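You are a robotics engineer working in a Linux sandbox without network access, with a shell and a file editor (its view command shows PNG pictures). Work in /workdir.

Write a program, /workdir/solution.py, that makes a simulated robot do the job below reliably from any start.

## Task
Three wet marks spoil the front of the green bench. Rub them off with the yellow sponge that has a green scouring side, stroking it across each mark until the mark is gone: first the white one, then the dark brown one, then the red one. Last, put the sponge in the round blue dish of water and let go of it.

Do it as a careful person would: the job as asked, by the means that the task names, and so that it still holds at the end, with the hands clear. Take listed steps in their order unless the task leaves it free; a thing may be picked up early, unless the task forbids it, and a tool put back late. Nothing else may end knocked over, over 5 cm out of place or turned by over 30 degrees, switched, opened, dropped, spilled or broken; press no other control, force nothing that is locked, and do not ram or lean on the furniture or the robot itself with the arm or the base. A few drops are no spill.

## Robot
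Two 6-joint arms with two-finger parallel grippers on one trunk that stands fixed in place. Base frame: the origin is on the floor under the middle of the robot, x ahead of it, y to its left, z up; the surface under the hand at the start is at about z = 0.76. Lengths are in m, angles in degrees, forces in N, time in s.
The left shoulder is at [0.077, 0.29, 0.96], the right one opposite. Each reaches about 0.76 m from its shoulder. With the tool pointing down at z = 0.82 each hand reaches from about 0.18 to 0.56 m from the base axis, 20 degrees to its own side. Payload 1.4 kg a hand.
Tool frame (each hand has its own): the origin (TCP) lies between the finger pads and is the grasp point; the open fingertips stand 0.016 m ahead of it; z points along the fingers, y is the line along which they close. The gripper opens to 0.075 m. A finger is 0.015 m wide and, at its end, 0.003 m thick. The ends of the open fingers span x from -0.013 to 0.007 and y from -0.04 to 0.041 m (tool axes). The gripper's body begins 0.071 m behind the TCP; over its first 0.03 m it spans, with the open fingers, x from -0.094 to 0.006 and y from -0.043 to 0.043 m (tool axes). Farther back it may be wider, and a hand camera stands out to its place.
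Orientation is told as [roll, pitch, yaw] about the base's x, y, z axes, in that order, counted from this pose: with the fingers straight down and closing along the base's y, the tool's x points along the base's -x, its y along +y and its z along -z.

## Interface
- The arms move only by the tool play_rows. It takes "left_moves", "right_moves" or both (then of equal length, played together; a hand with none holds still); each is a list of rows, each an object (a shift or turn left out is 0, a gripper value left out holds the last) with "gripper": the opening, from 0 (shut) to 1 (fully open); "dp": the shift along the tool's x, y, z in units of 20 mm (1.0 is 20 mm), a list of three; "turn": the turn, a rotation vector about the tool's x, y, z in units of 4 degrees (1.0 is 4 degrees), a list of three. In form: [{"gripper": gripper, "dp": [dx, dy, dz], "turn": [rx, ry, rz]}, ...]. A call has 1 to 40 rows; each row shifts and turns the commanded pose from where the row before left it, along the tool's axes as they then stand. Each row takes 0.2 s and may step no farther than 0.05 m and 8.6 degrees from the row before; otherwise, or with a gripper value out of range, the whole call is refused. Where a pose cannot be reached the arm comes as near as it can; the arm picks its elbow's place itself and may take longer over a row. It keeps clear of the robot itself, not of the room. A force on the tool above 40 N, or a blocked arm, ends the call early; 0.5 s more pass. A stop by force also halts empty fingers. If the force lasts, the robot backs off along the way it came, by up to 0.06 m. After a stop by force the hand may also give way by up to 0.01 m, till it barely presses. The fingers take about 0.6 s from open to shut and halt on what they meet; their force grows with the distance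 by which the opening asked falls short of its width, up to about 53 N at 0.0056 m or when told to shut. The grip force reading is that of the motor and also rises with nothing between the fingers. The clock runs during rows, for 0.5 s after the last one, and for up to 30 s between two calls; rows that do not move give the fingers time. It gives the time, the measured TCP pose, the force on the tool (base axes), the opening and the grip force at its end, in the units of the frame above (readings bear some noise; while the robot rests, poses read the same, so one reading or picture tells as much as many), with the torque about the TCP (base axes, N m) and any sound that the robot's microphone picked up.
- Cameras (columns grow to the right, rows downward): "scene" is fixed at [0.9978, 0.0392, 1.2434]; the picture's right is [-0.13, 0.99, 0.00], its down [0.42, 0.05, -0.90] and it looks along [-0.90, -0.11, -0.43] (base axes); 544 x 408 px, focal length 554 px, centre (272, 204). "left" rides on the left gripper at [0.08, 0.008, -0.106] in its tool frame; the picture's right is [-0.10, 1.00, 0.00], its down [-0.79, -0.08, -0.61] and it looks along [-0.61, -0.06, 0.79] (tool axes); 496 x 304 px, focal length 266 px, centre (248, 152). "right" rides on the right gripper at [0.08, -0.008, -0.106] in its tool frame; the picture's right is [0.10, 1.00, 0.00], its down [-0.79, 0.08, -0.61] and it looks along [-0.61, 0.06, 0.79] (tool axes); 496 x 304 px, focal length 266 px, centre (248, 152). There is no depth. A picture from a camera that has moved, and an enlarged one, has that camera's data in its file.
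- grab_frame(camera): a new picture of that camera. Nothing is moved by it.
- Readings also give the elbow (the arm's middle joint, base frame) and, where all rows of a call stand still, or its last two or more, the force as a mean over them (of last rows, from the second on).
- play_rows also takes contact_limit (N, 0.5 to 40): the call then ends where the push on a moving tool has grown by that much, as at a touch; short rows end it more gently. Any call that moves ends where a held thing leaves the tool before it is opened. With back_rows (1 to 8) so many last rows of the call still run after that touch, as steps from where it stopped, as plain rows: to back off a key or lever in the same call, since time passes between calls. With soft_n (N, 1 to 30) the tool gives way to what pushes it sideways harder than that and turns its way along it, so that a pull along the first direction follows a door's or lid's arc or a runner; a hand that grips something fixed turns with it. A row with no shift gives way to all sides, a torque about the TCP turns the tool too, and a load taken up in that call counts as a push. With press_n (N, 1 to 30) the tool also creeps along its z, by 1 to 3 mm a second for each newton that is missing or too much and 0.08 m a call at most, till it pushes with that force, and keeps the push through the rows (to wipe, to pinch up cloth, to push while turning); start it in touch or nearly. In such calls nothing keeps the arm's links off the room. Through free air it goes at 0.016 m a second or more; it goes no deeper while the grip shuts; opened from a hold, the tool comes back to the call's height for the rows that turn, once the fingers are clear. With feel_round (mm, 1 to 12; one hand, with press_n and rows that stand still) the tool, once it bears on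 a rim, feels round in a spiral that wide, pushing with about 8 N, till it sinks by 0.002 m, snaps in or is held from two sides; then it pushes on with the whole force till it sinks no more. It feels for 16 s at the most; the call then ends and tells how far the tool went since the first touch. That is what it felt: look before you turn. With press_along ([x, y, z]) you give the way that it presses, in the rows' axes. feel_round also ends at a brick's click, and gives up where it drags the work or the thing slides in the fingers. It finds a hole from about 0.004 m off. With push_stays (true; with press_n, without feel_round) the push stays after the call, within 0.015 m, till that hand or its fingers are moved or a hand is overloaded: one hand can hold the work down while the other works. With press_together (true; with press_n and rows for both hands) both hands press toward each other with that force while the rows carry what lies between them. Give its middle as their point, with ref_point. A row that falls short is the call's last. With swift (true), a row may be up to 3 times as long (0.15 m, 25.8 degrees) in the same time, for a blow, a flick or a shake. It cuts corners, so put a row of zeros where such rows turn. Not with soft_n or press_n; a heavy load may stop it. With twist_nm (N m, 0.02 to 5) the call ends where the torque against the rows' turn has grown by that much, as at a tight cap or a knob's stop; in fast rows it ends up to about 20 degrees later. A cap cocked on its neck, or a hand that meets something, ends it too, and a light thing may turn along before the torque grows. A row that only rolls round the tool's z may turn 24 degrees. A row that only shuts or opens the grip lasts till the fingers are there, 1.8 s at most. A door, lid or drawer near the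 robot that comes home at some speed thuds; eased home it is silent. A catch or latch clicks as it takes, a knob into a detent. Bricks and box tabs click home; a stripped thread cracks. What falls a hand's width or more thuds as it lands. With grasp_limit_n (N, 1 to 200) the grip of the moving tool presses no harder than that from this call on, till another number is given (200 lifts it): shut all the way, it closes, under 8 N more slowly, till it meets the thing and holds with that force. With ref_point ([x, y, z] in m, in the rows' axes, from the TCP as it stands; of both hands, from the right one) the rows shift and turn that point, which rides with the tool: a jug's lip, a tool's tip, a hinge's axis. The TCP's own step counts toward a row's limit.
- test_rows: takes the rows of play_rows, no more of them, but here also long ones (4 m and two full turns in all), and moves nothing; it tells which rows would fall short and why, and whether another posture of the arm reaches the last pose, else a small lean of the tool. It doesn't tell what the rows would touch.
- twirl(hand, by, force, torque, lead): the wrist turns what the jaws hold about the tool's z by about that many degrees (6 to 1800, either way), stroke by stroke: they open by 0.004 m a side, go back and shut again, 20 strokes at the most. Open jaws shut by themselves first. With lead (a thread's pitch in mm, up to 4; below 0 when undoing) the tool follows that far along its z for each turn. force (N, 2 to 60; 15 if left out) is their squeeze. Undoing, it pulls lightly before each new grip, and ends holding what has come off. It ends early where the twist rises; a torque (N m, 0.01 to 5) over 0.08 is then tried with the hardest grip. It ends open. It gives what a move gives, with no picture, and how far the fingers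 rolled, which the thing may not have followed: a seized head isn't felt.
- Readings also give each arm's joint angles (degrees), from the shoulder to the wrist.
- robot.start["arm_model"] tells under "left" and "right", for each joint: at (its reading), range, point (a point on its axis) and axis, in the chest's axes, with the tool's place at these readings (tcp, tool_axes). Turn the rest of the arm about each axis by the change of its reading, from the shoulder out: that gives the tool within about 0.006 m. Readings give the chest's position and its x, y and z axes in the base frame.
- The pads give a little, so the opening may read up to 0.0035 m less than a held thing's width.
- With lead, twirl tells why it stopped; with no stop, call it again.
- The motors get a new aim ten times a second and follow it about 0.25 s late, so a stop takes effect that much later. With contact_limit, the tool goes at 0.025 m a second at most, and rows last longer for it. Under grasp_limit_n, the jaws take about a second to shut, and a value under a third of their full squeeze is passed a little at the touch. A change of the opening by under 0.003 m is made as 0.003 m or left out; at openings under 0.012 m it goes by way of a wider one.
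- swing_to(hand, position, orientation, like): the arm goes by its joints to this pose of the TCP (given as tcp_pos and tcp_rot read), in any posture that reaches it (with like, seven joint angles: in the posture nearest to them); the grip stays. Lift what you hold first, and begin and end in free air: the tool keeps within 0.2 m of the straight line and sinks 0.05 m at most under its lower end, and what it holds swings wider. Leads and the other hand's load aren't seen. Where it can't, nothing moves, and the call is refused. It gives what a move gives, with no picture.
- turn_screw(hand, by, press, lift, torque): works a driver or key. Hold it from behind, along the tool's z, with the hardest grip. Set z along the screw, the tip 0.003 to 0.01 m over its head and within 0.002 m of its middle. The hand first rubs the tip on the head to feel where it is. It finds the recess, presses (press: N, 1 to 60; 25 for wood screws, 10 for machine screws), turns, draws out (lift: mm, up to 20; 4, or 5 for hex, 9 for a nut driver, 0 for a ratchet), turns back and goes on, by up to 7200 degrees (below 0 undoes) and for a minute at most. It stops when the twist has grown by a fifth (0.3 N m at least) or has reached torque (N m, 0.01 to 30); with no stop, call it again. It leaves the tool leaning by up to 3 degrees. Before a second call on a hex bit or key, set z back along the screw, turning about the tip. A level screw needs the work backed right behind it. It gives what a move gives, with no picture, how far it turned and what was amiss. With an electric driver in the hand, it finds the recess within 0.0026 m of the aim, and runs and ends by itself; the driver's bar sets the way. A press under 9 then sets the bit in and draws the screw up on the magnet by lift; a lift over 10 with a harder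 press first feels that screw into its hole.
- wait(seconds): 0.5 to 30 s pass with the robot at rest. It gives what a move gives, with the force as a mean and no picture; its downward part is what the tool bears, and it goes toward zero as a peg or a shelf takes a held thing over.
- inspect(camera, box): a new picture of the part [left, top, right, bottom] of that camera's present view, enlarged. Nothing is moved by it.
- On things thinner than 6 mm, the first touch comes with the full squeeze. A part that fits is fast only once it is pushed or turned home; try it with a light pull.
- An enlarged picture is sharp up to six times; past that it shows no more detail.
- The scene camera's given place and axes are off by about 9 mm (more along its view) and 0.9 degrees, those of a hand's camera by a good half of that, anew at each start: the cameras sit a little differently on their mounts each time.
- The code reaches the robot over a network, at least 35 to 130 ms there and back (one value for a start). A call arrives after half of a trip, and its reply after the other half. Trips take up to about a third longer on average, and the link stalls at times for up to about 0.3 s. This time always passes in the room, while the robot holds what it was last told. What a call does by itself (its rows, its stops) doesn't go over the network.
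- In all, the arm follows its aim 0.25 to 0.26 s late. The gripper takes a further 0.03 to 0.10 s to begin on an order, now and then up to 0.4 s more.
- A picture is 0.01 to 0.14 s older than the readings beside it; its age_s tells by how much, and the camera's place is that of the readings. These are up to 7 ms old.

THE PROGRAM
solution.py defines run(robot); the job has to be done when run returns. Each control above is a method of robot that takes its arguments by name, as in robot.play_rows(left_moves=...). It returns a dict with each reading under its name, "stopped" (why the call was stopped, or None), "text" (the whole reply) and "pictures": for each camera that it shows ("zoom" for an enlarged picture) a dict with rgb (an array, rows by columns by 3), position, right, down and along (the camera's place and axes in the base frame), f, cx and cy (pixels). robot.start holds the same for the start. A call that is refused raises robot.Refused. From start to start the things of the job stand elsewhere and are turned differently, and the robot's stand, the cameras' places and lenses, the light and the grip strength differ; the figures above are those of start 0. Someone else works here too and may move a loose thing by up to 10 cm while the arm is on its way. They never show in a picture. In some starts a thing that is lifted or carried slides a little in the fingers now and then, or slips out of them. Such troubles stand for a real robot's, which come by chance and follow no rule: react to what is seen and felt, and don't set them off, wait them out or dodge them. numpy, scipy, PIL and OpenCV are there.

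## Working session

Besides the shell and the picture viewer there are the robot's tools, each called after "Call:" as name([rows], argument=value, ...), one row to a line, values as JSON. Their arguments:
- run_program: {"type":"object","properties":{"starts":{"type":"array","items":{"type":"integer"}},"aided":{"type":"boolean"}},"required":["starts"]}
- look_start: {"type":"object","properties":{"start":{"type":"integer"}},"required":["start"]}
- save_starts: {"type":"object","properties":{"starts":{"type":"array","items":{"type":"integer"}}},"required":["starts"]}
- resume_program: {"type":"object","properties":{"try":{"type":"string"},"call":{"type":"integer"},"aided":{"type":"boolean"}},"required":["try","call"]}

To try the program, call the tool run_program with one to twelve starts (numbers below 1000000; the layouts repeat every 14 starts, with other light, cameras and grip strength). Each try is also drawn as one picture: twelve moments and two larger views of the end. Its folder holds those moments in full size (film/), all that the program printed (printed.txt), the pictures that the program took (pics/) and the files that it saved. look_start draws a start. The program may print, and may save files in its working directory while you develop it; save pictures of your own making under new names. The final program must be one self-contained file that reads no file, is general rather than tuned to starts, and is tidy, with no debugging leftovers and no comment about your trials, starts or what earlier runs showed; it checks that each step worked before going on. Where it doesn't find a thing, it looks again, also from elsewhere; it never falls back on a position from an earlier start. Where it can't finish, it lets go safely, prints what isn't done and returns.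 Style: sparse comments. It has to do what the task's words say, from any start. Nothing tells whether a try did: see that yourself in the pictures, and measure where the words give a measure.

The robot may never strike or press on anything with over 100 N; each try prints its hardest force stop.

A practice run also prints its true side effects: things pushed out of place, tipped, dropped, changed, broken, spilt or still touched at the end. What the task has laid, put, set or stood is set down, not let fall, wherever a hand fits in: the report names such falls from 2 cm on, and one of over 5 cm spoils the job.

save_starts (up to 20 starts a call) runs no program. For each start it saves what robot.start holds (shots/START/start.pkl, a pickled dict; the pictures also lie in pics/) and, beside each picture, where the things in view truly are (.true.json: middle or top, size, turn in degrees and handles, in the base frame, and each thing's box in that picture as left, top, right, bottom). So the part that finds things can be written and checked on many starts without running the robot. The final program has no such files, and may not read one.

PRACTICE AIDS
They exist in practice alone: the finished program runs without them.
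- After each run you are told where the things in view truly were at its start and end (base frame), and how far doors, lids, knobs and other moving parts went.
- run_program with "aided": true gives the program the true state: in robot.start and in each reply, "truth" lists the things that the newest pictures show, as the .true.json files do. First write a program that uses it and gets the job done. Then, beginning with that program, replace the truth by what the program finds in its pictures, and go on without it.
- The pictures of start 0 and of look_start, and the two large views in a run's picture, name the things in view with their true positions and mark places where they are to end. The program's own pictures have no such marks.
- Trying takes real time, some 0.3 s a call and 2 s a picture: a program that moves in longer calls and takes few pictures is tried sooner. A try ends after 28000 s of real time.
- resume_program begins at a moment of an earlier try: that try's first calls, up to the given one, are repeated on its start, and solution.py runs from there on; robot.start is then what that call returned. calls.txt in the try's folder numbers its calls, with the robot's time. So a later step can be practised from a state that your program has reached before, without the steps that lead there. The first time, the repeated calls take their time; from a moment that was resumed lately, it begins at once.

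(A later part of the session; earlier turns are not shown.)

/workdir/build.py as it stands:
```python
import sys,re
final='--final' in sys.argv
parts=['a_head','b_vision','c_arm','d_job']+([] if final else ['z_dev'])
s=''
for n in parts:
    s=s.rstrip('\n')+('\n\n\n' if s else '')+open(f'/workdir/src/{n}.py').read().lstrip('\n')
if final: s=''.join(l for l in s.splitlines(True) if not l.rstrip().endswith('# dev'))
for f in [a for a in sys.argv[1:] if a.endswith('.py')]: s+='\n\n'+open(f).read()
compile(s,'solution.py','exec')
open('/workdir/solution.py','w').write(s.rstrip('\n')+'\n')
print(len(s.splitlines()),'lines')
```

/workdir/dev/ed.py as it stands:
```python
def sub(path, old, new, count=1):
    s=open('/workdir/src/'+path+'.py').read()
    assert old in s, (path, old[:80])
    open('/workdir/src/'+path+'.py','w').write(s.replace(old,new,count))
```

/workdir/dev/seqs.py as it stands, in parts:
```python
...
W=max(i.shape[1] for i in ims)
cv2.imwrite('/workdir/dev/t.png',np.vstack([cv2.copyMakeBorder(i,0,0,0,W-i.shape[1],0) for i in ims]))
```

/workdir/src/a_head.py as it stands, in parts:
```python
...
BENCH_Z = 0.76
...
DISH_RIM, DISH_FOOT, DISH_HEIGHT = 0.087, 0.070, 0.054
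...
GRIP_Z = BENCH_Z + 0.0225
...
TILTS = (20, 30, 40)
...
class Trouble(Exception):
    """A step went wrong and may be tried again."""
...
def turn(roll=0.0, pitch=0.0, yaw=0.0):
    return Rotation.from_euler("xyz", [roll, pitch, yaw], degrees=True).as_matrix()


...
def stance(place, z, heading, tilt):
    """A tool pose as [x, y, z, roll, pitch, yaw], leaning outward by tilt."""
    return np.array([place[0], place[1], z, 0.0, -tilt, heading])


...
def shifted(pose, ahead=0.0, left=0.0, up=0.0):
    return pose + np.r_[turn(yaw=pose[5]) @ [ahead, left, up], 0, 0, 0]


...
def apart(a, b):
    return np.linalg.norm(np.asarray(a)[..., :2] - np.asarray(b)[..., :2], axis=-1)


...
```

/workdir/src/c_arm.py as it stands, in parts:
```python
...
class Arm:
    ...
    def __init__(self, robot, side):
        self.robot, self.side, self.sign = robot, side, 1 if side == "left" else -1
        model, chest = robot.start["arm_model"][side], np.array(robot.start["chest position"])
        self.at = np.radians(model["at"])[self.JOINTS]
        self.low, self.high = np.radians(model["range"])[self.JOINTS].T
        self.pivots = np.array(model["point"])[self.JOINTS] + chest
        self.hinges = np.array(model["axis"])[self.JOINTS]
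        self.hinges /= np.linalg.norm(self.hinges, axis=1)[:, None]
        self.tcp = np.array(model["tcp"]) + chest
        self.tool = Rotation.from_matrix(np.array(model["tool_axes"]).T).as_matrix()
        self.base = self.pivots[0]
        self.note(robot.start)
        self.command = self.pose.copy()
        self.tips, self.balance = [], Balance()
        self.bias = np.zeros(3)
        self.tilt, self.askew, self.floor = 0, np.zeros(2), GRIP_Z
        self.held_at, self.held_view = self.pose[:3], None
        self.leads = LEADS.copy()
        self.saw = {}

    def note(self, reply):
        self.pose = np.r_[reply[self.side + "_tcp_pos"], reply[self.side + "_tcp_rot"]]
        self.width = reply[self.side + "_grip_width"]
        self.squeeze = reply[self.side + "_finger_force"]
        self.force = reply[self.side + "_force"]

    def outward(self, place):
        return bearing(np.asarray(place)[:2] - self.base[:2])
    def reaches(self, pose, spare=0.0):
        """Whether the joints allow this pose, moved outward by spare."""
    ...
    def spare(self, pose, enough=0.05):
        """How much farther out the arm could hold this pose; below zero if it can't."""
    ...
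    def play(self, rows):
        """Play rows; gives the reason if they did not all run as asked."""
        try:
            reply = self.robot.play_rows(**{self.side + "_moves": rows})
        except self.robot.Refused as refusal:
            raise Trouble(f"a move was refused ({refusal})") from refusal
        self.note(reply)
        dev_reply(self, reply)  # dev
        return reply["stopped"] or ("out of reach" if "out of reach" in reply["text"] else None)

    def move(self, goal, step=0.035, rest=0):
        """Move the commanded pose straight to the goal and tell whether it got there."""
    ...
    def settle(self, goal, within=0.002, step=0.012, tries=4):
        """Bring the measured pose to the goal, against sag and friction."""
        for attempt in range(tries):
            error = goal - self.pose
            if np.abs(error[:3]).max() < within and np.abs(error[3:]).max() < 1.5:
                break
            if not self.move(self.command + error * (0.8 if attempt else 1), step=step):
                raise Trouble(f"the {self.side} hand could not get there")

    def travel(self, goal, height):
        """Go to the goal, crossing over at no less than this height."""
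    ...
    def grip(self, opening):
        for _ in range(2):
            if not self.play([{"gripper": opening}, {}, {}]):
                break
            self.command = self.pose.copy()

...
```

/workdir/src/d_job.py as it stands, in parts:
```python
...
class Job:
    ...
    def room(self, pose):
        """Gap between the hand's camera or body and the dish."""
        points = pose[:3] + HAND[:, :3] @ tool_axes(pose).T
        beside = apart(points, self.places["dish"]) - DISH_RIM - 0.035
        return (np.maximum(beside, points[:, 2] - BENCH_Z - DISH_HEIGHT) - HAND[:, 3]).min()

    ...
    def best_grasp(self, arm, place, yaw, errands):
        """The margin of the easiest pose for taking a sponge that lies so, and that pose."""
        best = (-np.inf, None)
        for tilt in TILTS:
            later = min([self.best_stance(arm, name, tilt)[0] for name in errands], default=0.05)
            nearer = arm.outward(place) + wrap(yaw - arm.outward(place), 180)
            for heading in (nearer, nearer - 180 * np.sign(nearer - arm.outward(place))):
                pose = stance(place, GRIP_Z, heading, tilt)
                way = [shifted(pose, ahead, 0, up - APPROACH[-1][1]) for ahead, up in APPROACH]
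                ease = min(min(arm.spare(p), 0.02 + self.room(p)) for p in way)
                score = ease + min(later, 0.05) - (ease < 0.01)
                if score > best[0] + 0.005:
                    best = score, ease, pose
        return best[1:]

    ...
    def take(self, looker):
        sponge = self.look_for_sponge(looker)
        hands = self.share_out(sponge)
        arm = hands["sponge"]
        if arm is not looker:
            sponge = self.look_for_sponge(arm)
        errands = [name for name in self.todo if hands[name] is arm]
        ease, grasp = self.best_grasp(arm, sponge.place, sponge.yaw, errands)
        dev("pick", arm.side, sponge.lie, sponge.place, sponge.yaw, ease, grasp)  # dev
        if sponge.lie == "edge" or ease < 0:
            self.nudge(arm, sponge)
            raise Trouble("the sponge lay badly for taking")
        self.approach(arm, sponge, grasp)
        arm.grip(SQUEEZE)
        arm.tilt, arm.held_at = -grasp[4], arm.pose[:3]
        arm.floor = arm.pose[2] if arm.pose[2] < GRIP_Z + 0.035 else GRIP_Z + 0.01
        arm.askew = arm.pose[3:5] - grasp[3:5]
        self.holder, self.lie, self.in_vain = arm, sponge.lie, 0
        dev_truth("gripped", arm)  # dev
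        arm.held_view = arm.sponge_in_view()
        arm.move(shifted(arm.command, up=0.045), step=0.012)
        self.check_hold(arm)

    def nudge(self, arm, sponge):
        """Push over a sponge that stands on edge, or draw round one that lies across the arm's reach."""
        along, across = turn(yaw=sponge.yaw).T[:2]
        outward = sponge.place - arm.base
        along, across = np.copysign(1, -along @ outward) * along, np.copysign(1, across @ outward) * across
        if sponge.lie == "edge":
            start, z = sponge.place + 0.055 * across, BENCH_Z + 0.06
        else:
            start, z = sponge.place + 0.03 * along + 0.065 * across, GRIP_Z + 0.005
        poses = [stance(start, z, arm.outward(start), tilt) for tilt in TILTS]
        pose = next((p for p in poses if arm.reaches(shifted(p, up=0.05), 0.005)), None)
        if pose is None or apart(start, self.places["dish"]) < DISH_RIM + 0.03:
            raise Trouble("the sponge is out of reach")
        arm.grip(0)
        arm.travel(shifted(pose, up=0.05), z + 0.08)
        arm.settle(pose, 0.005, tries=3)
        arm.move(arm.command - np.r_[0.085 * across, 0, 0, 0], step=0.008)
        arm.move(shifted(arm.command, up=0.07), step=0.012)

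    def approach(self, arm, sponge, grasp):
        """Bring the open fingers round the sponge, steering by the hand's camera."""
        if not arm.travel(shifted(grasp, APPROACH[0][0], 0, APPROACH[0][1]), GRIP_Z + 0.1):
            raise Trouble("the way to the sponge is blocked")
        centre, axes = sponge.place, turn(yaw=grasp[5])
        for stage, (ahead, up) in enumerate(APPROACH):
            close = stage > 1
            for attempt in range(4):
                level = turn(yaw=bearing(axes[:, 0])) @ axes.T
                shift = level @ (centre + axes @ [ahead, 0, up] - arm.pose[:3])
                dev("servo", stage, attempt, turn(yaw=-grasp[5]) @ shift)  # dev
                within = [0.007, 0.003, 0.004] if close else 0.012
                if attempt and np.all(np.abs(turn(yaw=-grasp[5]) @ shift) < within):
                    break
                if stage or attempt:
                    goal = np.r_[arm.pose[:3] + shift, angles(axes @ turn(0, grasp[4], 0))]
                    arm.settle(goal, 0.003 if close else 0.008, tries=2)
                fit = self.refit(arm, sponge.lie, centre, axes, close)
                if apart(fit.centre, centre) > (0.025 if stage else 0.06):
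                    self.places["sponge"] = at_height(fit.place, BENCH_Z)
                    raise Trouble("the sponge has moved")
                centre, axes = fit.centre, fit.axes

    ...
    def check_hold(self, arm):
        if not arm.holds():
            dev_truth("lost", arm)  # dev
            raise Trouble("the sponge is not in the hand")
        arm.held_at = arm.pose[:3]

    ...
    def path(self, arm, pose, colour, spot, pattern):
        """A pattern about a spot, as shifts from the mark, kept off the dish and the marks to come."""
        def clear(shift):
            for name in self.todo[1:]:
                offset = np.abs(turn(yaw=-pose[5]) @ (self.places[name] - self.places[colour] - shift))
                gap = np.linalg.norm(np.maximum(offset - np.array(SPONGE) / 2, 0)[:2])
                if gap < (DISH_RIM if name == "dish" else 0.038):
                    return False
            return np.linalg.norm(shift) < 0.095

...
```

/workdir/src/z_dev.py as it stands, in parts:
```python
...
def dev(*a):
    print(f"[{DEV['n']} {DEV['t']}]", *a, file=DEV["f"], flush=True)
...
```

```bash
cd /workdir && cat src/b_vision.py
```

```text
# ---------------------------------------------------------------- vision

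def morph(mask, operation, size):
    kernel = np.ones((size, size), np.uint8)
    return cv2.morphologyEx(mask.astype(np.uint8), operation, kernel) > 0


def grow(mask, size):
    return morph(mask, cv2.MORPH_DILATE, size)


def tidy(mask, size):
    return morph(morph(mask, cv2.MORPH_CLOSE, 3), cv2.MORPH_OPEN, size)


def blobs(mask, least):
    n, labels, stats, _ = cv2.connectedComponentsWithStats(mask.astype(np.uint8))
    order = 1 + np.argsort(-stats[1:, cv2.CC_STAT_AREA])
    return [labels == k for k in order[:40] if stats[k, cv2.CC_STAT_AREA] >= least]


def middle(mask):
    return np.array([columns.mean(), rows.mean()]) + 0.5


def at_border(mask):
    return mask[[0, -1]].any() or mask[:, [0, -1]].any()


def filled_hull(uv, shape):
    drawn = np.zeros(shape, np.uint8)
    cv2.fillConvexPoly(drawn, cv2.convexHull(uv.clip(-5000, 5000).astype(np.int32)), 1)
    return drawn > 0


class Balance:
    """Takes out a camera's colour cast, going by the bench in its first pictures."""

    def __init__(self):
        self.samples = []

    def learn(self, pic):
        x, y = np.mgrid[0.36:0.64:0.005, -0.35:0.35:0.005].reshape(2, -1)
        uv = project(pic, np.c_[x, y, np.full(x.size, BENCH_Z)])
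        u, v = uv[((uv >= 0) & (uv < pic["rgb"].shape[1::-1])).all(1)].astype(int).T
        if len(u) > 500:
            log = np.log(cv2.blur(pic["rgb"], (5, 5))[v, u] + 1.0)
            log = log[log[:, 1] > np.percentile(log[:, 1], 70) - 0.45]
            hue = log - log[:, 1:2]
            usual = np.argsort(np.abs(hue - np.median(hue, 0)).max(1))[:2 * len(hue) // 3]
            self.samples.append(np.median(hue[usual], 0) + np.median(log[usual, 1]))

    def __call__(self, pic):
        if len(self.samples) < 2:
            self.learn(pic)
        gain = BENCH_RGB / np.exp(np.mean(self.samples, 0)) if self.samples else np.ones(3)
        return {**pic, "rgb": np.minimum(pic["rgb"] * gain, 255 * min(1, *gain)).astype(np.uint8)}


class Colours:
    """Log colour ratios of a picture, which hardly change with the light."""

    def __init__(self, pic):
        self.log = np.log(cv2.GaussianBlur(pic["rgb"].astype(np.float32), (0, 0), 0.8) + 6)
        r, g, b = np.moveaxis(self.log, 2, 0)
        top = self.log.max(2)
        self.greenness = g - (r + b) / 2
        self.greenish = (g - r > 0.03) & (g - b > 0.03)
        overexposed = r > r.max() - 0.06
        self.yellow = (np.minimum(r, g) - b > 0.45 - 0.25 * overexposed) & (g - r < 0.1) & (r - g < 0.29)
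        self.green = (self.greenness > 0.23) & (g - r >= 0.1) & (g - b > 0.1)
        self.blue = (b - r > 0.2) & (3 * b - 2 * g - r > 0.27) & (g - r > 0.1)
        grey = (top < np.log(100)) & (top - self.log.min(2) < 0.2) & (self.greenness < 0.015)
        self.metal = morph(grey, cv2.MORPH_OPEN, 5)


def contour(mask, keep):
    """Up to about 120 points on the border of a mask, where keep is set."""
    found = cv2.findContours(mask.astype(np.uint8), cv2.RETR_EXTERNAL, cv2.CHAIN_APPROX_NONE)[0]
    if not found:
        return np.zeros((0, 2)), 0.0
    border = np.concatenate(found)[:, 0]
    inner = np.zeros_like(keep)
    inner[2:-2, 2:-2] = keep[2:-2, 2:-2]
    free = inner[border[:, 1], border[:, 0]]
    return border[free][::max(1, len(border) // 120)] + 0.5, free.mean()


def outside(pic, solid, points):
    """Pixel distance of border points from the outline of a convex solid."""
    uv = project(pic, solid)
    hull = uv[cv2.convexHull(uv.astype(np.float32), returnPoints=False)[:, 0]]
    edge = np.roll(hull, -1, 0) - hull
    normal = edge[:, ::-1] * [1, -1] / (np.linalg.norm(edge, axis=1)[:, None] + 1e-9)
    return (points @ normal.T - (hull * normal).sum(1)).max(1) + 0.45


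def sponge_mask(pic, colours):
    """Pixels of the sponge: yellow beside deep green, plus the paler sheen of its top."""
    c, parts = colours, []
    for blob in blobs(tidy(c.yellow | c.green, 3), 120):
        score = min(2 * (blob & c.yellow).sum(), 4 * (blob & c.green).sum())
        place = on_level(pic["position"], ray(pic, middle(blob)), BENCH_Z + 0.02)
        if score > 15 and in_area(place):
            parts.append((score, blob, place))
    if not parts:
        return None
    place = max(parts, key=lambda part: part[0])[2]
    seed = np.any([blob for _, blob, p in parts if apart(p, place) < 0.11], 0)
    distance = cv2.distanceTransform((~seed).astype(np.uint8), cv2.DIST_L2, 3) / np.sqrt(seed.sum())
    around = c.greenness[(distance > 0.05) & (distance < 1) & ~c.metal]
    base = np.percentile(around, 45) if around.size else 0.05
    top = (c.greenness > base + 0.05) & c.greenish & (distance < 1.5) & ~c.yellow
    core = c.greenness[morph(top, cv2.MORPH_ERODE, 5)]
    if core.size:
        top &= c.greenness > base + 0.5 * (np.percentile(core, 30) - base)
    parts = [b for b in blobs(tidy(c.yellow | top, 5), 20) if (b & seed).any()]
    return np.any(parts, 0) if parts else None


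class Sponge:
    """Pose of the sponge in one picture; axes has its length as x and the bench normal as z."""
    LIES = {"flat": (0, 2), "flipped": (180, 2), "edge": (90, 1)}

    def __init__(self, pic, colours, mask, lie, guess, known_axes=None):
        c = colours
        self.lie = lie
        roll, standing = self.LIES[lie]
        self.level = BENCH_Z + SPONGE[standing] / 2
        clear = ~grow(c.metal & ~mask, 9)
        by_yellow = grow(c.yellow & mask, 3)
        outline, self.seen = contour(mask, clear if known_axes is None else clear & by_yellow)
        seam, _ = contour(morph(mask & ~c.yellow, cv2.MORPH_OPEN, 3), clear & by_yellow)
        prior = np.eye(3) if known_axes is None else known_axes
        slack = [0.04, 0.04, 1e3] if known_axes is None else [0.003] * 3

        def misfit(v):
            body = Rotation.from_rotvec(v[3:]).as_matrix() @ start @ turn(roll)
            green_side = (pic["position"] - v[:3]) @ body[:, 2] > SEAM
            near = GREEN_PART if green_side else YELLOW_PART
            return np.r_[outside(pic, WHOLE @ body.T + v[:3], outline),
                         outside(pic, near @ body.T + v[:3], seam),
                         v[3:] / slack, (v[2] - self.level) / 0.02]

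        start = prior @ turn(yaw=guess[1])
        fit = least_squares(misfit, np.r_[guess[0], 0, 0, 0], loss="soft_l1",
                            x_scale=[0.01] * 3 + [0.1] * 3, max_nfev=40)
        self.centre = fit.x[:3]
        self.axes = Rotation.from_rotvec(fit.x[3:]).as_matrix() @ start
        self.yaw = bearing(self.axes[:, 0])
        self.place = on_level(pic["position"], self.centre - pic["position"], self.level)
        drawn = project(pic, WHOLE @ (self.axes @ turn(roll)).T + self.centre)
        shown = filled_hull(drawn, mask.shape) & ~c.metal
        self.match = overlap(shown, mask)
        self.cost = fit.cost / max(len(outline), 1) + 5 * (1 - self.match)
        self.sound = (len(outline) > 20 and abs(self.centre[2] - self.level) < 0.07
                      and self.axes[2, 2] > np.cos(np.radians(18)))


def find_sponge(pic):
    colours = Colours(pic)
    mask = sponge_mask(pic, colours)
    if mask is None:
        return None
    place = on_level(pic["position"], ray(pic, middle(mask)), BENCH_Z + 0.02)
    fits = []
    for lie in Sponge.LIES:
        yaws = range(0, 360 if lie == "edge" else 180, 45)
        fits += [Sponge(pic, colours, mask, lie, (place, yaw)) for yaw in yaws]
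        best = min((f for f in fits if f.sound), key=lambda f: f.cost, default=None)
        if best and best.match > 0.9 and best.cost < 0.8:
            break
    return best if best and best.match > 0.65 and best.seen > 0.45 else None


def find_held_sponge(pic, lie, heading, near):
    """Middle of the pinched sponge, which is held at the height of the point near."""
    c = Colours(pic)

    def lifted(uv):
        return on_level(pic["position"], ray(pic, uv), near[2])

    parts = [b for b in blobs(tidy(c.yellow, 3), 60)
             if apart(lifted(middle(b)), near) < 0.13 and (grow(b, 9) & c.green).any()]
    if not parts:
        return None
    yellow, axes = np.any(parts, 0), turn(Sponge.LIES[lie][0], 0, heading)
    evidence = np.pad(np.where(yellow, 1, np.where(c.metal, 0, -0.5)).astype(np.float32), 60)
    place = lifted(middle(yellow))
    for _ in range(3):
        band, cover = (np.any([filled_hull(project(pic, half @ axes.T + place), yellow.shape)
                               for half in pinched(part)], 0) for part in (YELLOW_PART, GREEN_PART))
        if lie == "flat":
            band &= ~cover
        scores = cv2.matchTemplate(evidence, band.astype(np.float32), cv2.TM_CCORR)
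        place = lifted(project(pic, place) + cv2.minMaxLoc(scores)[3] - 60)
    dev("held fit", place, near, round(scores.max() / max(1, band.sum()), 2))  # dev
    return place if scores.max() > 0.2 * band.sum() else None


def find_dish(pic):
    """Middle of the dish's rim."""
    c, level = Colours(pic), BENCH_Z + DISH_HEIGHT
    clear = ~grow(c.metal | c.yellow | c.green, 9)
    parts = blobs(tidy(c.blue, 3), 200)[:6]
    places = [on_level(pic["position"], ray(pic, middle(p)), level - 0.02) for p in parts]
    for guess in filter(in_area, places[:3]):
        mask = np.any([p for p, q in zip(parts, places) if apart(q, guess) < 0.14], 0)
        within = morph(filled_hull(np.argwhere(mask)[:, ::-1], mask.shape), cv2.MORPH_ERODE, 7)
        outline, _ = contour(mask, clear & ~within)
        if len(outline) < 20:
            continue

        def misfit(v):
            solid = DISH @ Rotation.from_rotvec([v[3], v[4], 0]).as_matrix().T + v[:3]
            return np.r_[outside(pic, solid, outline), v[3:] / 0.03, (v[2] - level) / 0.02]

        fit = least_squares(misfit, np.r_[guess[:2], level, 0, 0], loss="soft_l1", x_scale=0.01)
        sectors = {int(bearing(uv) // 30) for uv in outline - project(pic, fit.x[:3])}
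        if np.median(np.abs(fit.fun)) < 1.5 and abs(fit.x[2] - level) < 0.06 and len(sectors) > 6:
            return on_level(pic["position"], fit.x[:3] - pic["position"], level)
    return None


def lies_in_dish(pic, dish):
    """Whether the sponge, dark with water, shows inside the rim and nowhere else."""
    c = Colours(pic)
    inside = filled_hull(project(pic, dish + circle(DISH_RIM - 0.005)), c.blue.shape)
    wet = inside & morph(c.log[..., 1] - c.log[..., 2] > -0.01, cv2.MORPH_OPEN, 5)
    dry = sponge_mask(pic, c)
    dev("in dish", wet.sum() / inside.sum(), None if dry is None else (dry & ~inside).sum() / inside.sum())  # dev
    return wet.sum() > 0.12 * inside.sum() and (dry is None or (dry & ~inside).sum() < 0.03 * inside.sum())


class Patch:
    """A picture redrawn as the bench from above, in log colours."""

    def __init__(self, pic, area, cell):
        self.cell = cell
        x, y = np.meshgrid(np.arange(area[0], area[1], cell), np.arange(area[2], area[3], cell),
                           indexing="ij")
        self.points = np.stack([x, y, np.full_like(x, BENCH_Z)], -1)
        self.uv = (project(pic, self.points) - 0.5).clip(-10, 5000).astype(np.float32)
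        c = Colours(pic)
        things = np.zeros_like(c.metal)
        for blob in filter(at_border, blobs(grow(c.metal, 5), 100)):
            things |= blob
        for blob in blobs(tidy(c.blue, 5), 200):
            things |= filled_hull(np.argwhere(blob)[:, ::-1], blob.shape)
        sponge = sponge_mask(pic, c)
        if sponge is not None:
            things |= grow(sponge, 5)
        self.log = self.redraw(c.log)
        self.overexposed = self.log.min(2) > c.log.max() - 0.03
        self.free = self.redraw((~things).astype(np.float32)) > 0.99
        self.bench = self.free & (self.redraw(c.greenness) > 0)

    def redraw(self, image):
        return cv2.remap(image, self.uv[..., 0], self.uv[..., 1], cv2.INTER_LINEAR)

    def contrast(self, reach=0.1):
        """Log colour against the median of the bench around."""
        if self.bench.sum() < 50:
            return np.zeros_like(self.log)
        size = int(reach / self.cell) | 1
        weight = cv2.blur(self.bench.astype(np.float32), (size, size))[..., None]
        mean = cv2.blur(self.log * self.bench[..., None], (size, size))
        mean = (mean + 1e-3 * np.median(self.log[self.bench], 0)) / (weight + 1e-3)
        filled = np.where(self.bench[..., None], self.log, mean)
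        ground = cv2.medianBlur(((filled - 3) * 98).clip(0, 255).astype(np.uint8), size)
        return self.log - ((ground + 0.5) / 98 + 3).astype(np.float32)


def find_marks(pic):
    """List of (colour, place, whole) for the wet marks that a picture shows."""
    patch = Patch(pic, AREA, 0.002)
    patch.log[patch.overexposed] += 0.12
    d = patch.contrast()
    redder = d[..., 0] - d[..., 1]
    odd = patch.free & ((d.min(2) > 0.22) | (redder > 0.3) | ((redder > 0.11) & (d[..., 1] < -0.1)))
    marks = []
    for blob in blobs(tidy(odd, 5), 60):
        place = patch.points[blob].mean(0)
        ring = grow(blob, 15) & ~grow(blob, 7) & patch.free
        if ring.sum() < 80 or patch.bench[ring].mean() < 0.7:
            continue
        ground = np.median(patch.log[ring], 0)
        tint = np.median(patch.log[blob], 0) - ground
        alike = tidy(patch.free & ((patch.log - ground) @ tint > 0.55 * tint @ tint), 3)
        labels = cv2.connectedComponents(alike.astype(np.uint8))[1]
        spread = blob | (alike & np.isin(labels, labels[blob]))
        if apart(patch.points[spread], place).max() > 0.06 or at_border(spread):
            continue
        r, g, b = tint
        reddest = np.median(patch.log[blob & (redder >= np.percentile(redder[blob], 75))], 0) - ground
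        if reddest[0] - reddest[1] > 0.35 and reddest[0] > 0.05:
            colour = "red"
        elif min(r, g, b) > 0.2 and np.percentile(d[..., 1][grow(blob, 5)], 4) > -0.25:
            colour = "white"
        elif r - g > 0.1 and g < 0.1:
            colour = "brown"
        else:
            continue
        marks.append((colour, place, patch.free[grow(blob, 5)].mean() > 0.97))
    return marks


def tinted(contrast, limit):
    """Where the bench is paler, redder or yellower; shadows and seams are only darker."""
    r, g, b = np.moveaxis(cv2.GaussianBlur(contrast, (0, 0), 1.0), 2, 0)
    return (r + g + b > 3 * limit) | (r - g > 0.6 * limit) | (r - b > 1.2 * limit)


def specks(contrast):
    """Tiny pale drops."""
    fine, coarse = (cv2.GaussianBlur(contrast.mean(2), (0, 0), sigma) for sigma in (0.6, 3.0))
    return grow(fine - np.maximum(coarse, 0) > 0.13, 3)


class Stain:
    """Follows what is left of a mark through patches that were all taken from one view."""

    def __init__(self, patch, place, others, untouched):
        distance = apart(patch.points, place)
        self.first = self.now = patch.contrast(0.06)
        self.unknown = distance < (0.045 if untouched else 0.065)
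        fixtures = grow((tinted(self.first, 0.16) | specks(1.3 * self.first)) & ~self.unknown, 7)
        self.zone = (distance < 0.095) & ~fixtures & ~grow(~patch.free, 7)
        for other in others:
            self.zone &= apart(patch.points, other) > 0.045

    def remains(self, patch, rubbed):
        """The largest spot that is left, or None, and whether the last rubbing made a change."""
        before, self.now = self.now, patch.contrast(0.06)
        zone = self.zone & ~grow(~patch.free, 7)
        if zone[self.unknown].sum() < 0.6 * self.zone[self.unknown].sum():
            raise Trouble("the mark is hidden")
        changed = tinted(before - self.now, 0.055) | tinted(self.now - before, 0.055)
        changed = zone & morph(changed, cv2.MORPH_OPEN, 2)
        new = tinted(self.now - self.first, 0.1) & tinted(self.now, 0.07)
        left = zone & (np.where(self.unknown, tinted(self.now, 0.15), new) | specks(self.now))
        self.blot = (zone & morph(tinted(self.now, 0.2), cv2.MORPH_OPEN, 5)).sum() > 40
        if not self.blot:
            self.zone &= ~grow(left & ~grow(changed, 7) & (apart(patch.points, rubbed) < 0.03), 3)
        spots = blobs(left & self.zone, 4)
        dev("remains", [(s.sum(), patch.points[s].mean(0)[:2] - rubbed[:2]) for s in spots[:4]], changed.sum(), self.blot)  # dev
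        return patch.points[spots[0]].mean(0) if spots else None, bool(blobs(changed, 40))


def still_between_fingers(first, second):
    """Whether the strip between the fingers stayed as it was in two pictures of a rising hand."""
    a, b = (np.diff(cv2.GaussianBlur(Colours(pic).log[:170, 215:280].mean(1), (1, 0), 0, sigmaY=2), axis=0)
            for pic in (first, second))
    alike = max((a * np.roll(b, rows, 0)).sum() for rows in range(-7, 8))
    dev("left behind", alike / np.linalg.norm(a) / np.linalg.norm(b))  # dev
    return alike > 0.5 * np.linalg.norm(a) * np.linalg.norm(b)


def find_fingertips(pic):
    c, tips = Colours(pic), []
    for left, right in ((125, 225), (275, 375)):
        value = c.log[85:175, left:right].max(2)
        dark, light = np.percentile(value[60:], 15), np.median(value[:30])
        finger = (value < dark + 0.6 * (light - dark)) & (c.greenness[85:175, left:right] < 0.05)
        found = blobs(morph(finger, cv2.MORPH_OPEN, 3), 200)
        if not found:
            return None
        top = np.nonzero(found[0].any(1))[0][0]
        end = found[0][top:top + 6]
        if not 5 < top < 65 or end.sum() > 70:
            return None
        tips.append([left + middle(end)[0], 85 + top])
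    return np.array(tips)


def sightings(pic):
    """List of (name, place, weight) for all that a picture shows of the job."""
    found = [(colour, place, 1.0 if whole else 0.5) for colour, place, whole in find_marks(pic)]
    sponge, dish = find_sponge(pic), find_dish(pic)
    if sponge:
        found.append(("sponge", sponge.place, 1.0))
    if dish is not None:
        found.append(("dish", dish, 1.0))
    return found


def locate(views):
    """Places that the views agree on, allowing each camera to be turned from where it is read."""
    places, kept = {}, []
    for name in ORDER + ("sponge", "dish"):
        seen = [(k, p, w) for k, (_, _, found) in enumerate(views) for n, p, w in found if n == name]
        groups = [[s for s in seen if apart(s[1], p) < 0.08] for _, p, _ in seen]
        best = max(groups, key=lambda group: sum(s[2] for s in group), default=[])
        if sum(s[2] for s in best) >= 2:
            kept += [(len(places), *s) for s in best]
            places[name] = np.median([s[1] for s in best], 0)
    if not places:
        return {}
    thing, view, point, weight = map(np.array, zip(*kept))
    eye = np.array([v[0]["position"] for v in views])[view]
    slack = np.array([[v[1]] for v in views])

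    def unit(v):
        return v / np.linalg.norm(v, axis=1)[:, None]

    def misfit(v):
        twists, flat = v[:3 * len(views)].reshape(-1, 3), v[3 * len(views):].reshape(-1, 2)
        turned = Rotation.from_rotvec(twists[view]).apply(unit(point - eye))
        error = turned - unit(np.c_[flat[thing], point[:, 2]] - eye)
        return np.r_[(error * weight[:, None]).ravel() / 0.015, (twists / slack).ravel()]

    start = np.r_[np.zeros(3 * len(views)), np.ravel([p[:2] for p in places.values()])]
    flat = least_squares(misfit, start, loss="soft_l1").x[3 * len(views):].reshape(-1, 2)
    return {name: at_height(p, BENCH_Z) for name, p in zip(places, flat)}
```

```bash
cd /workdir && cat > /tmp/e1.py <<'EOF'
import sys; sys.path.insert(0,'/workdir/dev')
from ed import sub
s=open('/workdir/src/d_job.py').read()
a=s.index('    def nudge(self'); b=s.index('    def approach(self')
new='''    def nudge(self, arm, sponge):
        """Push over a sponge that stands on edge, or shift one that lies badly, never toward the dish."""
        along, across = turn(yaw=sponge.yaw).T[:2]
        outward, dish, low = sponge.place - arm.base, self.places["dish"], GRIP_Z + 0.005
        along, across = np.copysign(1, -along @ outward) * along, np.copysign(1, across @ outward) * across
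        if sponge.lie == "edge":
            pushes = [(0.055 * side, -0.085 * side, BENCH_Z + 0.06) for side in (across, -across)]
        else:
            pushes = [(0.03 * along + 0.065 * across, -0.085 * across, low)]
        pushes += [(0.075 * end, -0.1 * end, low) for end in (-along, along)]
        for (offset, way, z), tilt in product(pushes, TILTS):
            start = sponge.place + offset
            pose = stance(start, z, arm.outward(start), tilt)
            track = np.linspace(pose, pose + np.r_[way, 0, 0, 0], 5)
            if (apart(sponge.place + way, dish) > min(0.15, apart(sponge.place, dish))
                    and apart(track, dish).min() > DISH_RIM + 0.025 and min(map(self.room, track)) > -0.02
                    and arm.reaches(shifted(pose, up=0.05), 0.005) and arm.reaches(track[-1])):
                break
        else:
            raise Trouble("the sponge is out of reach")
        dev("nudge", offset, way, z, tilt)  # dev
        arm.grip(0)
        if arm.travel(shifted(pose, up=0.05), z + 0.08):
            arm.settle(pose, 0.005, tries=3)
            arm.move(arm.command + np.r_[way, 0, 0, 0], step=0.008)
            arm.move(shifted(arm.command, up=0.07), step=0.012)

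'''
open('/workdir/src/d_job.py','w').write(s[:a]+new+s[b:])
sub('c_arm','''        self.force = reply[self.side + "_force"]
''','''        self.force = reply[self.side + "_force"]
        self.stopped = reply.get("stopped")
''')
sub('c_arm','''                raise Trouble(f"the {self.side} hand could not get there")
''','''                if self.stopped or np.abs(goal - self.pose)[:3].max() > 0.015:
                    raise Trouble(f"the {self.side} hand could not get there")
                break
''')
sub('c_arm','''        return reply["stopped"] or (''','''        return self.stopped or (''')
sub('c_arm','''        self.saw = {}
''','''        self.saw, self.failed_grasps = {}, []
''')
sub('d_job','''                ease = min(min(arm.spare(p), 0.02 + self.room(p)) for p in way)
''','''                ease = min(min(arm.spare(p), 0.02 + self.room(p)) for p in way)
                ease -= 0.02 * sum(apart(p, pose) < 0.03 and np.abs(p - pose).max() < 8 for p in arm.failed_grasps)
''')
sub('d_job','''        self.approach(arm, sponge, grasp)
''','''        arm.failed_grasps.append(grasp)
        self.approach(arm, sponge, grasp)
''')
sub('d_job','''        arm.move(shifted(arm.command, up=0.045), step=0.012)
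        self.check_hold(arm)
''','''        arm.move(shifted(arm.command, up=0.045), step=0.012)
        self.check_hold(arm)
        arm.failed_grasps.clear()
''')
EOF
python /tmp/e1.py && cat > dev/plan1.py <<'EOF'
PLAN = {5: ["across", "before white 1"], 0: ["edge white 1", "rim"], 1: ["edge white 4", "dish unseen"], 3: ["before red 2", "outer rim"],
        9: ["across", "before dish 1"], 2: ["edge brown 1", "rim"], 4: ["outer rim"], 7: ["outer rim"], 11: ["rim"], 12: ["outer rim"]}
EOF
python build.py dev/plan1.py dev/inject.py; ls runs | tail -20
```

```text
1463 lines
029_start204
029_start205
029_start206
029_start207
029_start208
029_start213
029_start214
030_start201
030_start204
030_start224
030_start225
030_start227
030_start237
031_start201
031_start224
031_start225
031_start226
031_start227
031_start233
032_start226
```

```bash
cd /workdir && cat dev/bench.py; python dev/bench.py /tmp/bench31.png 031_start201 031_start224 031_start225 031_start226 031_start227 031_start233
```

```text
import sys,pickle,cv2,numpy as np
sys.path.insert(0,'/workdir'); import solution as S
ims=[]
for d in sys.argv[2:]:
    B=pickle.load(open(f'runs/{d}/log.pkl','rb'))['bench']
    if len(B)<4: continue
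    t=[S.Patch(p,(c[0]-.09,c[0]+.0895,c[1]-.1,c[1]+.0995),.0007).redraw(p['rgb'])[:257,:285,::-1] for p,c in B]
    im=np.vstack([np.hstack(t[:2]),np.hstack(t[2:])]).copy(); cv2.putText(im,d,(2,12),0,.5,(0,255,255),1); ims.append(im)
while len(ims)%3: ims.append(ims[0]*0)
cv2.imwrite(sys.argv[1],np.vstack([np.hstack(ims[k:k+3]) for k in range(0,len(ims),3)]))
```

Call:
run_program(starts=[226,227,228,231,235,236], aided=true)

```text
start 226: the program ran to its end; ended at 372 s after 337 calls; force stops 0; side effects: none; picture: runs/033_start226/film.png
truly, at the start (base frame, m): sponge middle [0.342, 0.136, 0.776]; blue water dish middle [0.585, -0.218, 0.787], turned 24.0 degrees; steel strip middle [0.418, 0.341, 0.761], turned 102.0 degrees; steel strip middle [0.396, 0.374, 0.761], turned 94.0 degrees; steel strip middle [0.431, 0.36, 0.761], turned 109.0 degrees; steel strip middle [0.38, 0.398, 0.761], turned 81.0 degrees; steel strip middle [0.451, 0.386, 0.761], turned 115.0 degrees; steel strip middle [0.523, 0.391, 0.761], turned 37.0 degrees; steel strip middle [0.434, 0.471, 0.761], turned 56.0 degrees; steel strip middle [0.502, 0.452, 0.761], turned 39.0 degrees; steel strip middle [0.536, 0.429, 0.761], turned 23.0 degrees; steel strip middle [0.485, 0.473, 0.761], turned 40.0 degrees
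truly, at the end (base frame, m): sponge middle [0.587, -0.214, 0.78]; blue water dish middle [0.588, -0.218, 0.787], turned 24.0 degrees; steel strip middle [0.38, 0.398, 0.761], turned 81.0 degrees; steel strip middle [0.396, 0.374, 0.761], turned 94.0 degrees; steel strip middle [0.418, 0.341, 0.761], turned 102.0 degrees; steel strip middle [0.431, 0.36, 0.761], turned 109.0 degrees; steel strip middle [0.451, 0.386, 0.761], turned 115.0 degrees; steel strip middle [0.434, 0.471, 0.761], turned 56.0 degrees; steel strip middle [0.485, 0.473, 0.761], turned 40.0 degrees; perforated coating rack middle [0.079, 0.693, 1.189], turned -43.0 degrees; steel strip middle [0.502, 0.452, 0.761], turned 39.0 degrees; steel strip middle [0.523, 0.391, 0.761], turned 37.0 degrees; steel strip middle [0.536, 0.429, 0.761], turned 23.0 degrees; steel strip middle [0.541, 0.455, 0.761], turned 27.0 degrees; steel strip middle [0.538, 0.514, 0.761], turned -3.0 degrees
done: white
inject edge brown 1
setback: the sponge is not in the hand
done: brown
done: red
inject rim
setback: the sponge is not in the hand
done: dish

start 227: the program ran to its end; ended at 437 s after 367 calls; force stops 0; side effects: none; picture: runs/033_start227/film.png
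truly, at the start (base frame, m): sponge middle [0.445, 0.256, 0.776]; blue water dish middle [0.395, -0.204, 0.787], turned 124.0 degrees
truly, at the end (base frame, m): sponge middle [0.399, -0.205, 0.78]; blue water dish middle [0.395, -0.204, 0.787], turned 124.0 degrees
done: white
done: brown
inject before red 2
setback: the sponge is not in the hand
done: red
inject outer rim
setback: the sponge is not in the hand
done: dish

start 228: the program ran to its end; ended at 473 s after 416 calls; force stops 0; side effects: none; picture: runs/033_start228/film.png
truly, at the start (base frame, m): sponge middle [0.566, 0.155, 0.776]; blue water dish middle [0.496, -0.307, 0.787], turned 79.0 degrees
truly, at the end (base frame, m): sponge middle [0.492, -0.304, 0.78]; blue water dish middle [0.496, -0.307, 0.787], turned 79.0 degrees
done: white
done: brown
done: red
inject outer rim
setback: the sponge is not in the hand
setback: the dish has moved
done: dish

start 231: the program ran to its end; ended at 882 s after 725 calls; force stops 2, the hardest at 40 N; side effects: none; picture: runs/033_start231/film.png
truly, at the start (base frame, m): sponge middle [0.504, 0.185, 0.776]; blue water dish middle [0.391, -0.133, 0.787], turned -170.0 degrees
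truly, at the end (base frame, m): sponge middle [0.431, -0.017, 0.794]; blue water dish middle [0.391, -0.133, 0.787], turned -170.0 degrees
done: white
done: brown
done: red
inject outer rim
setback: the sponge is not in the hand
setback: the sponge does not lie as it did
setback: the sponge does not lie as it did
setback: the sponge is out of reach
setback: the sponge does not lie as it did
setback: the sponge is out of reach
setback: the sponge does not lie as it did
setback: the sponge does not lie as it did
setback: the sponge does not lie as it did
setback: the sponge was not where it was last seen
setback: the sponge is out of reach
setback: the sponge is out of reach
setback: the sponge is out of reach
setback: the sponge is out of reach
setback: the sponge is out of reach
setback: the sponge is out of reach
setback: the sponge is out of reach
setback: the sponge is out of reach
setback: the sponge is out of reach
setback: the sponge is out of reach
not done: ['dish']

start 235: the program ran to its end; ended at 409 s after 351 calls; force stops 0; side effects: none; picture: runs/033_start235/film.png
truly, at the start (base frame, m): sponge middle [0.491, 0.206, 0.776]; blue water dish middle [0.467, -0.265, 0.787], turned -16.0 degrees
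truly, at the end (base frame, m): sponge middle [0.467, -0.257, 0.78]; blue water dish middle [0.47, -0.265, 0.787], turned -16.0 degrees
done: white
done: brown
done: red
inject rim
setback: the sponge is not in the hand
done: dish

start 236: the program ran to its end; ended at 425 s after 359 calls; force stops 0; side effects: none; picture: runs/033_start236/film.png
truly, at the start (base frame, m): sponge middle [0.538, 0.239, 0.776]; blue water dish middle [0.516, -0.199, 0.787], turned 127.0 degrees
truly, at the end (base frame, m): sponge middle [0.506, -0.191, 0.78]; blue water dish middle [0.518, -0.198, 0.787], turned 127.0 degrees
done: white
done: brown
done: red
inject outer rim
setback: the sponge is not in the hand
done: dish
```

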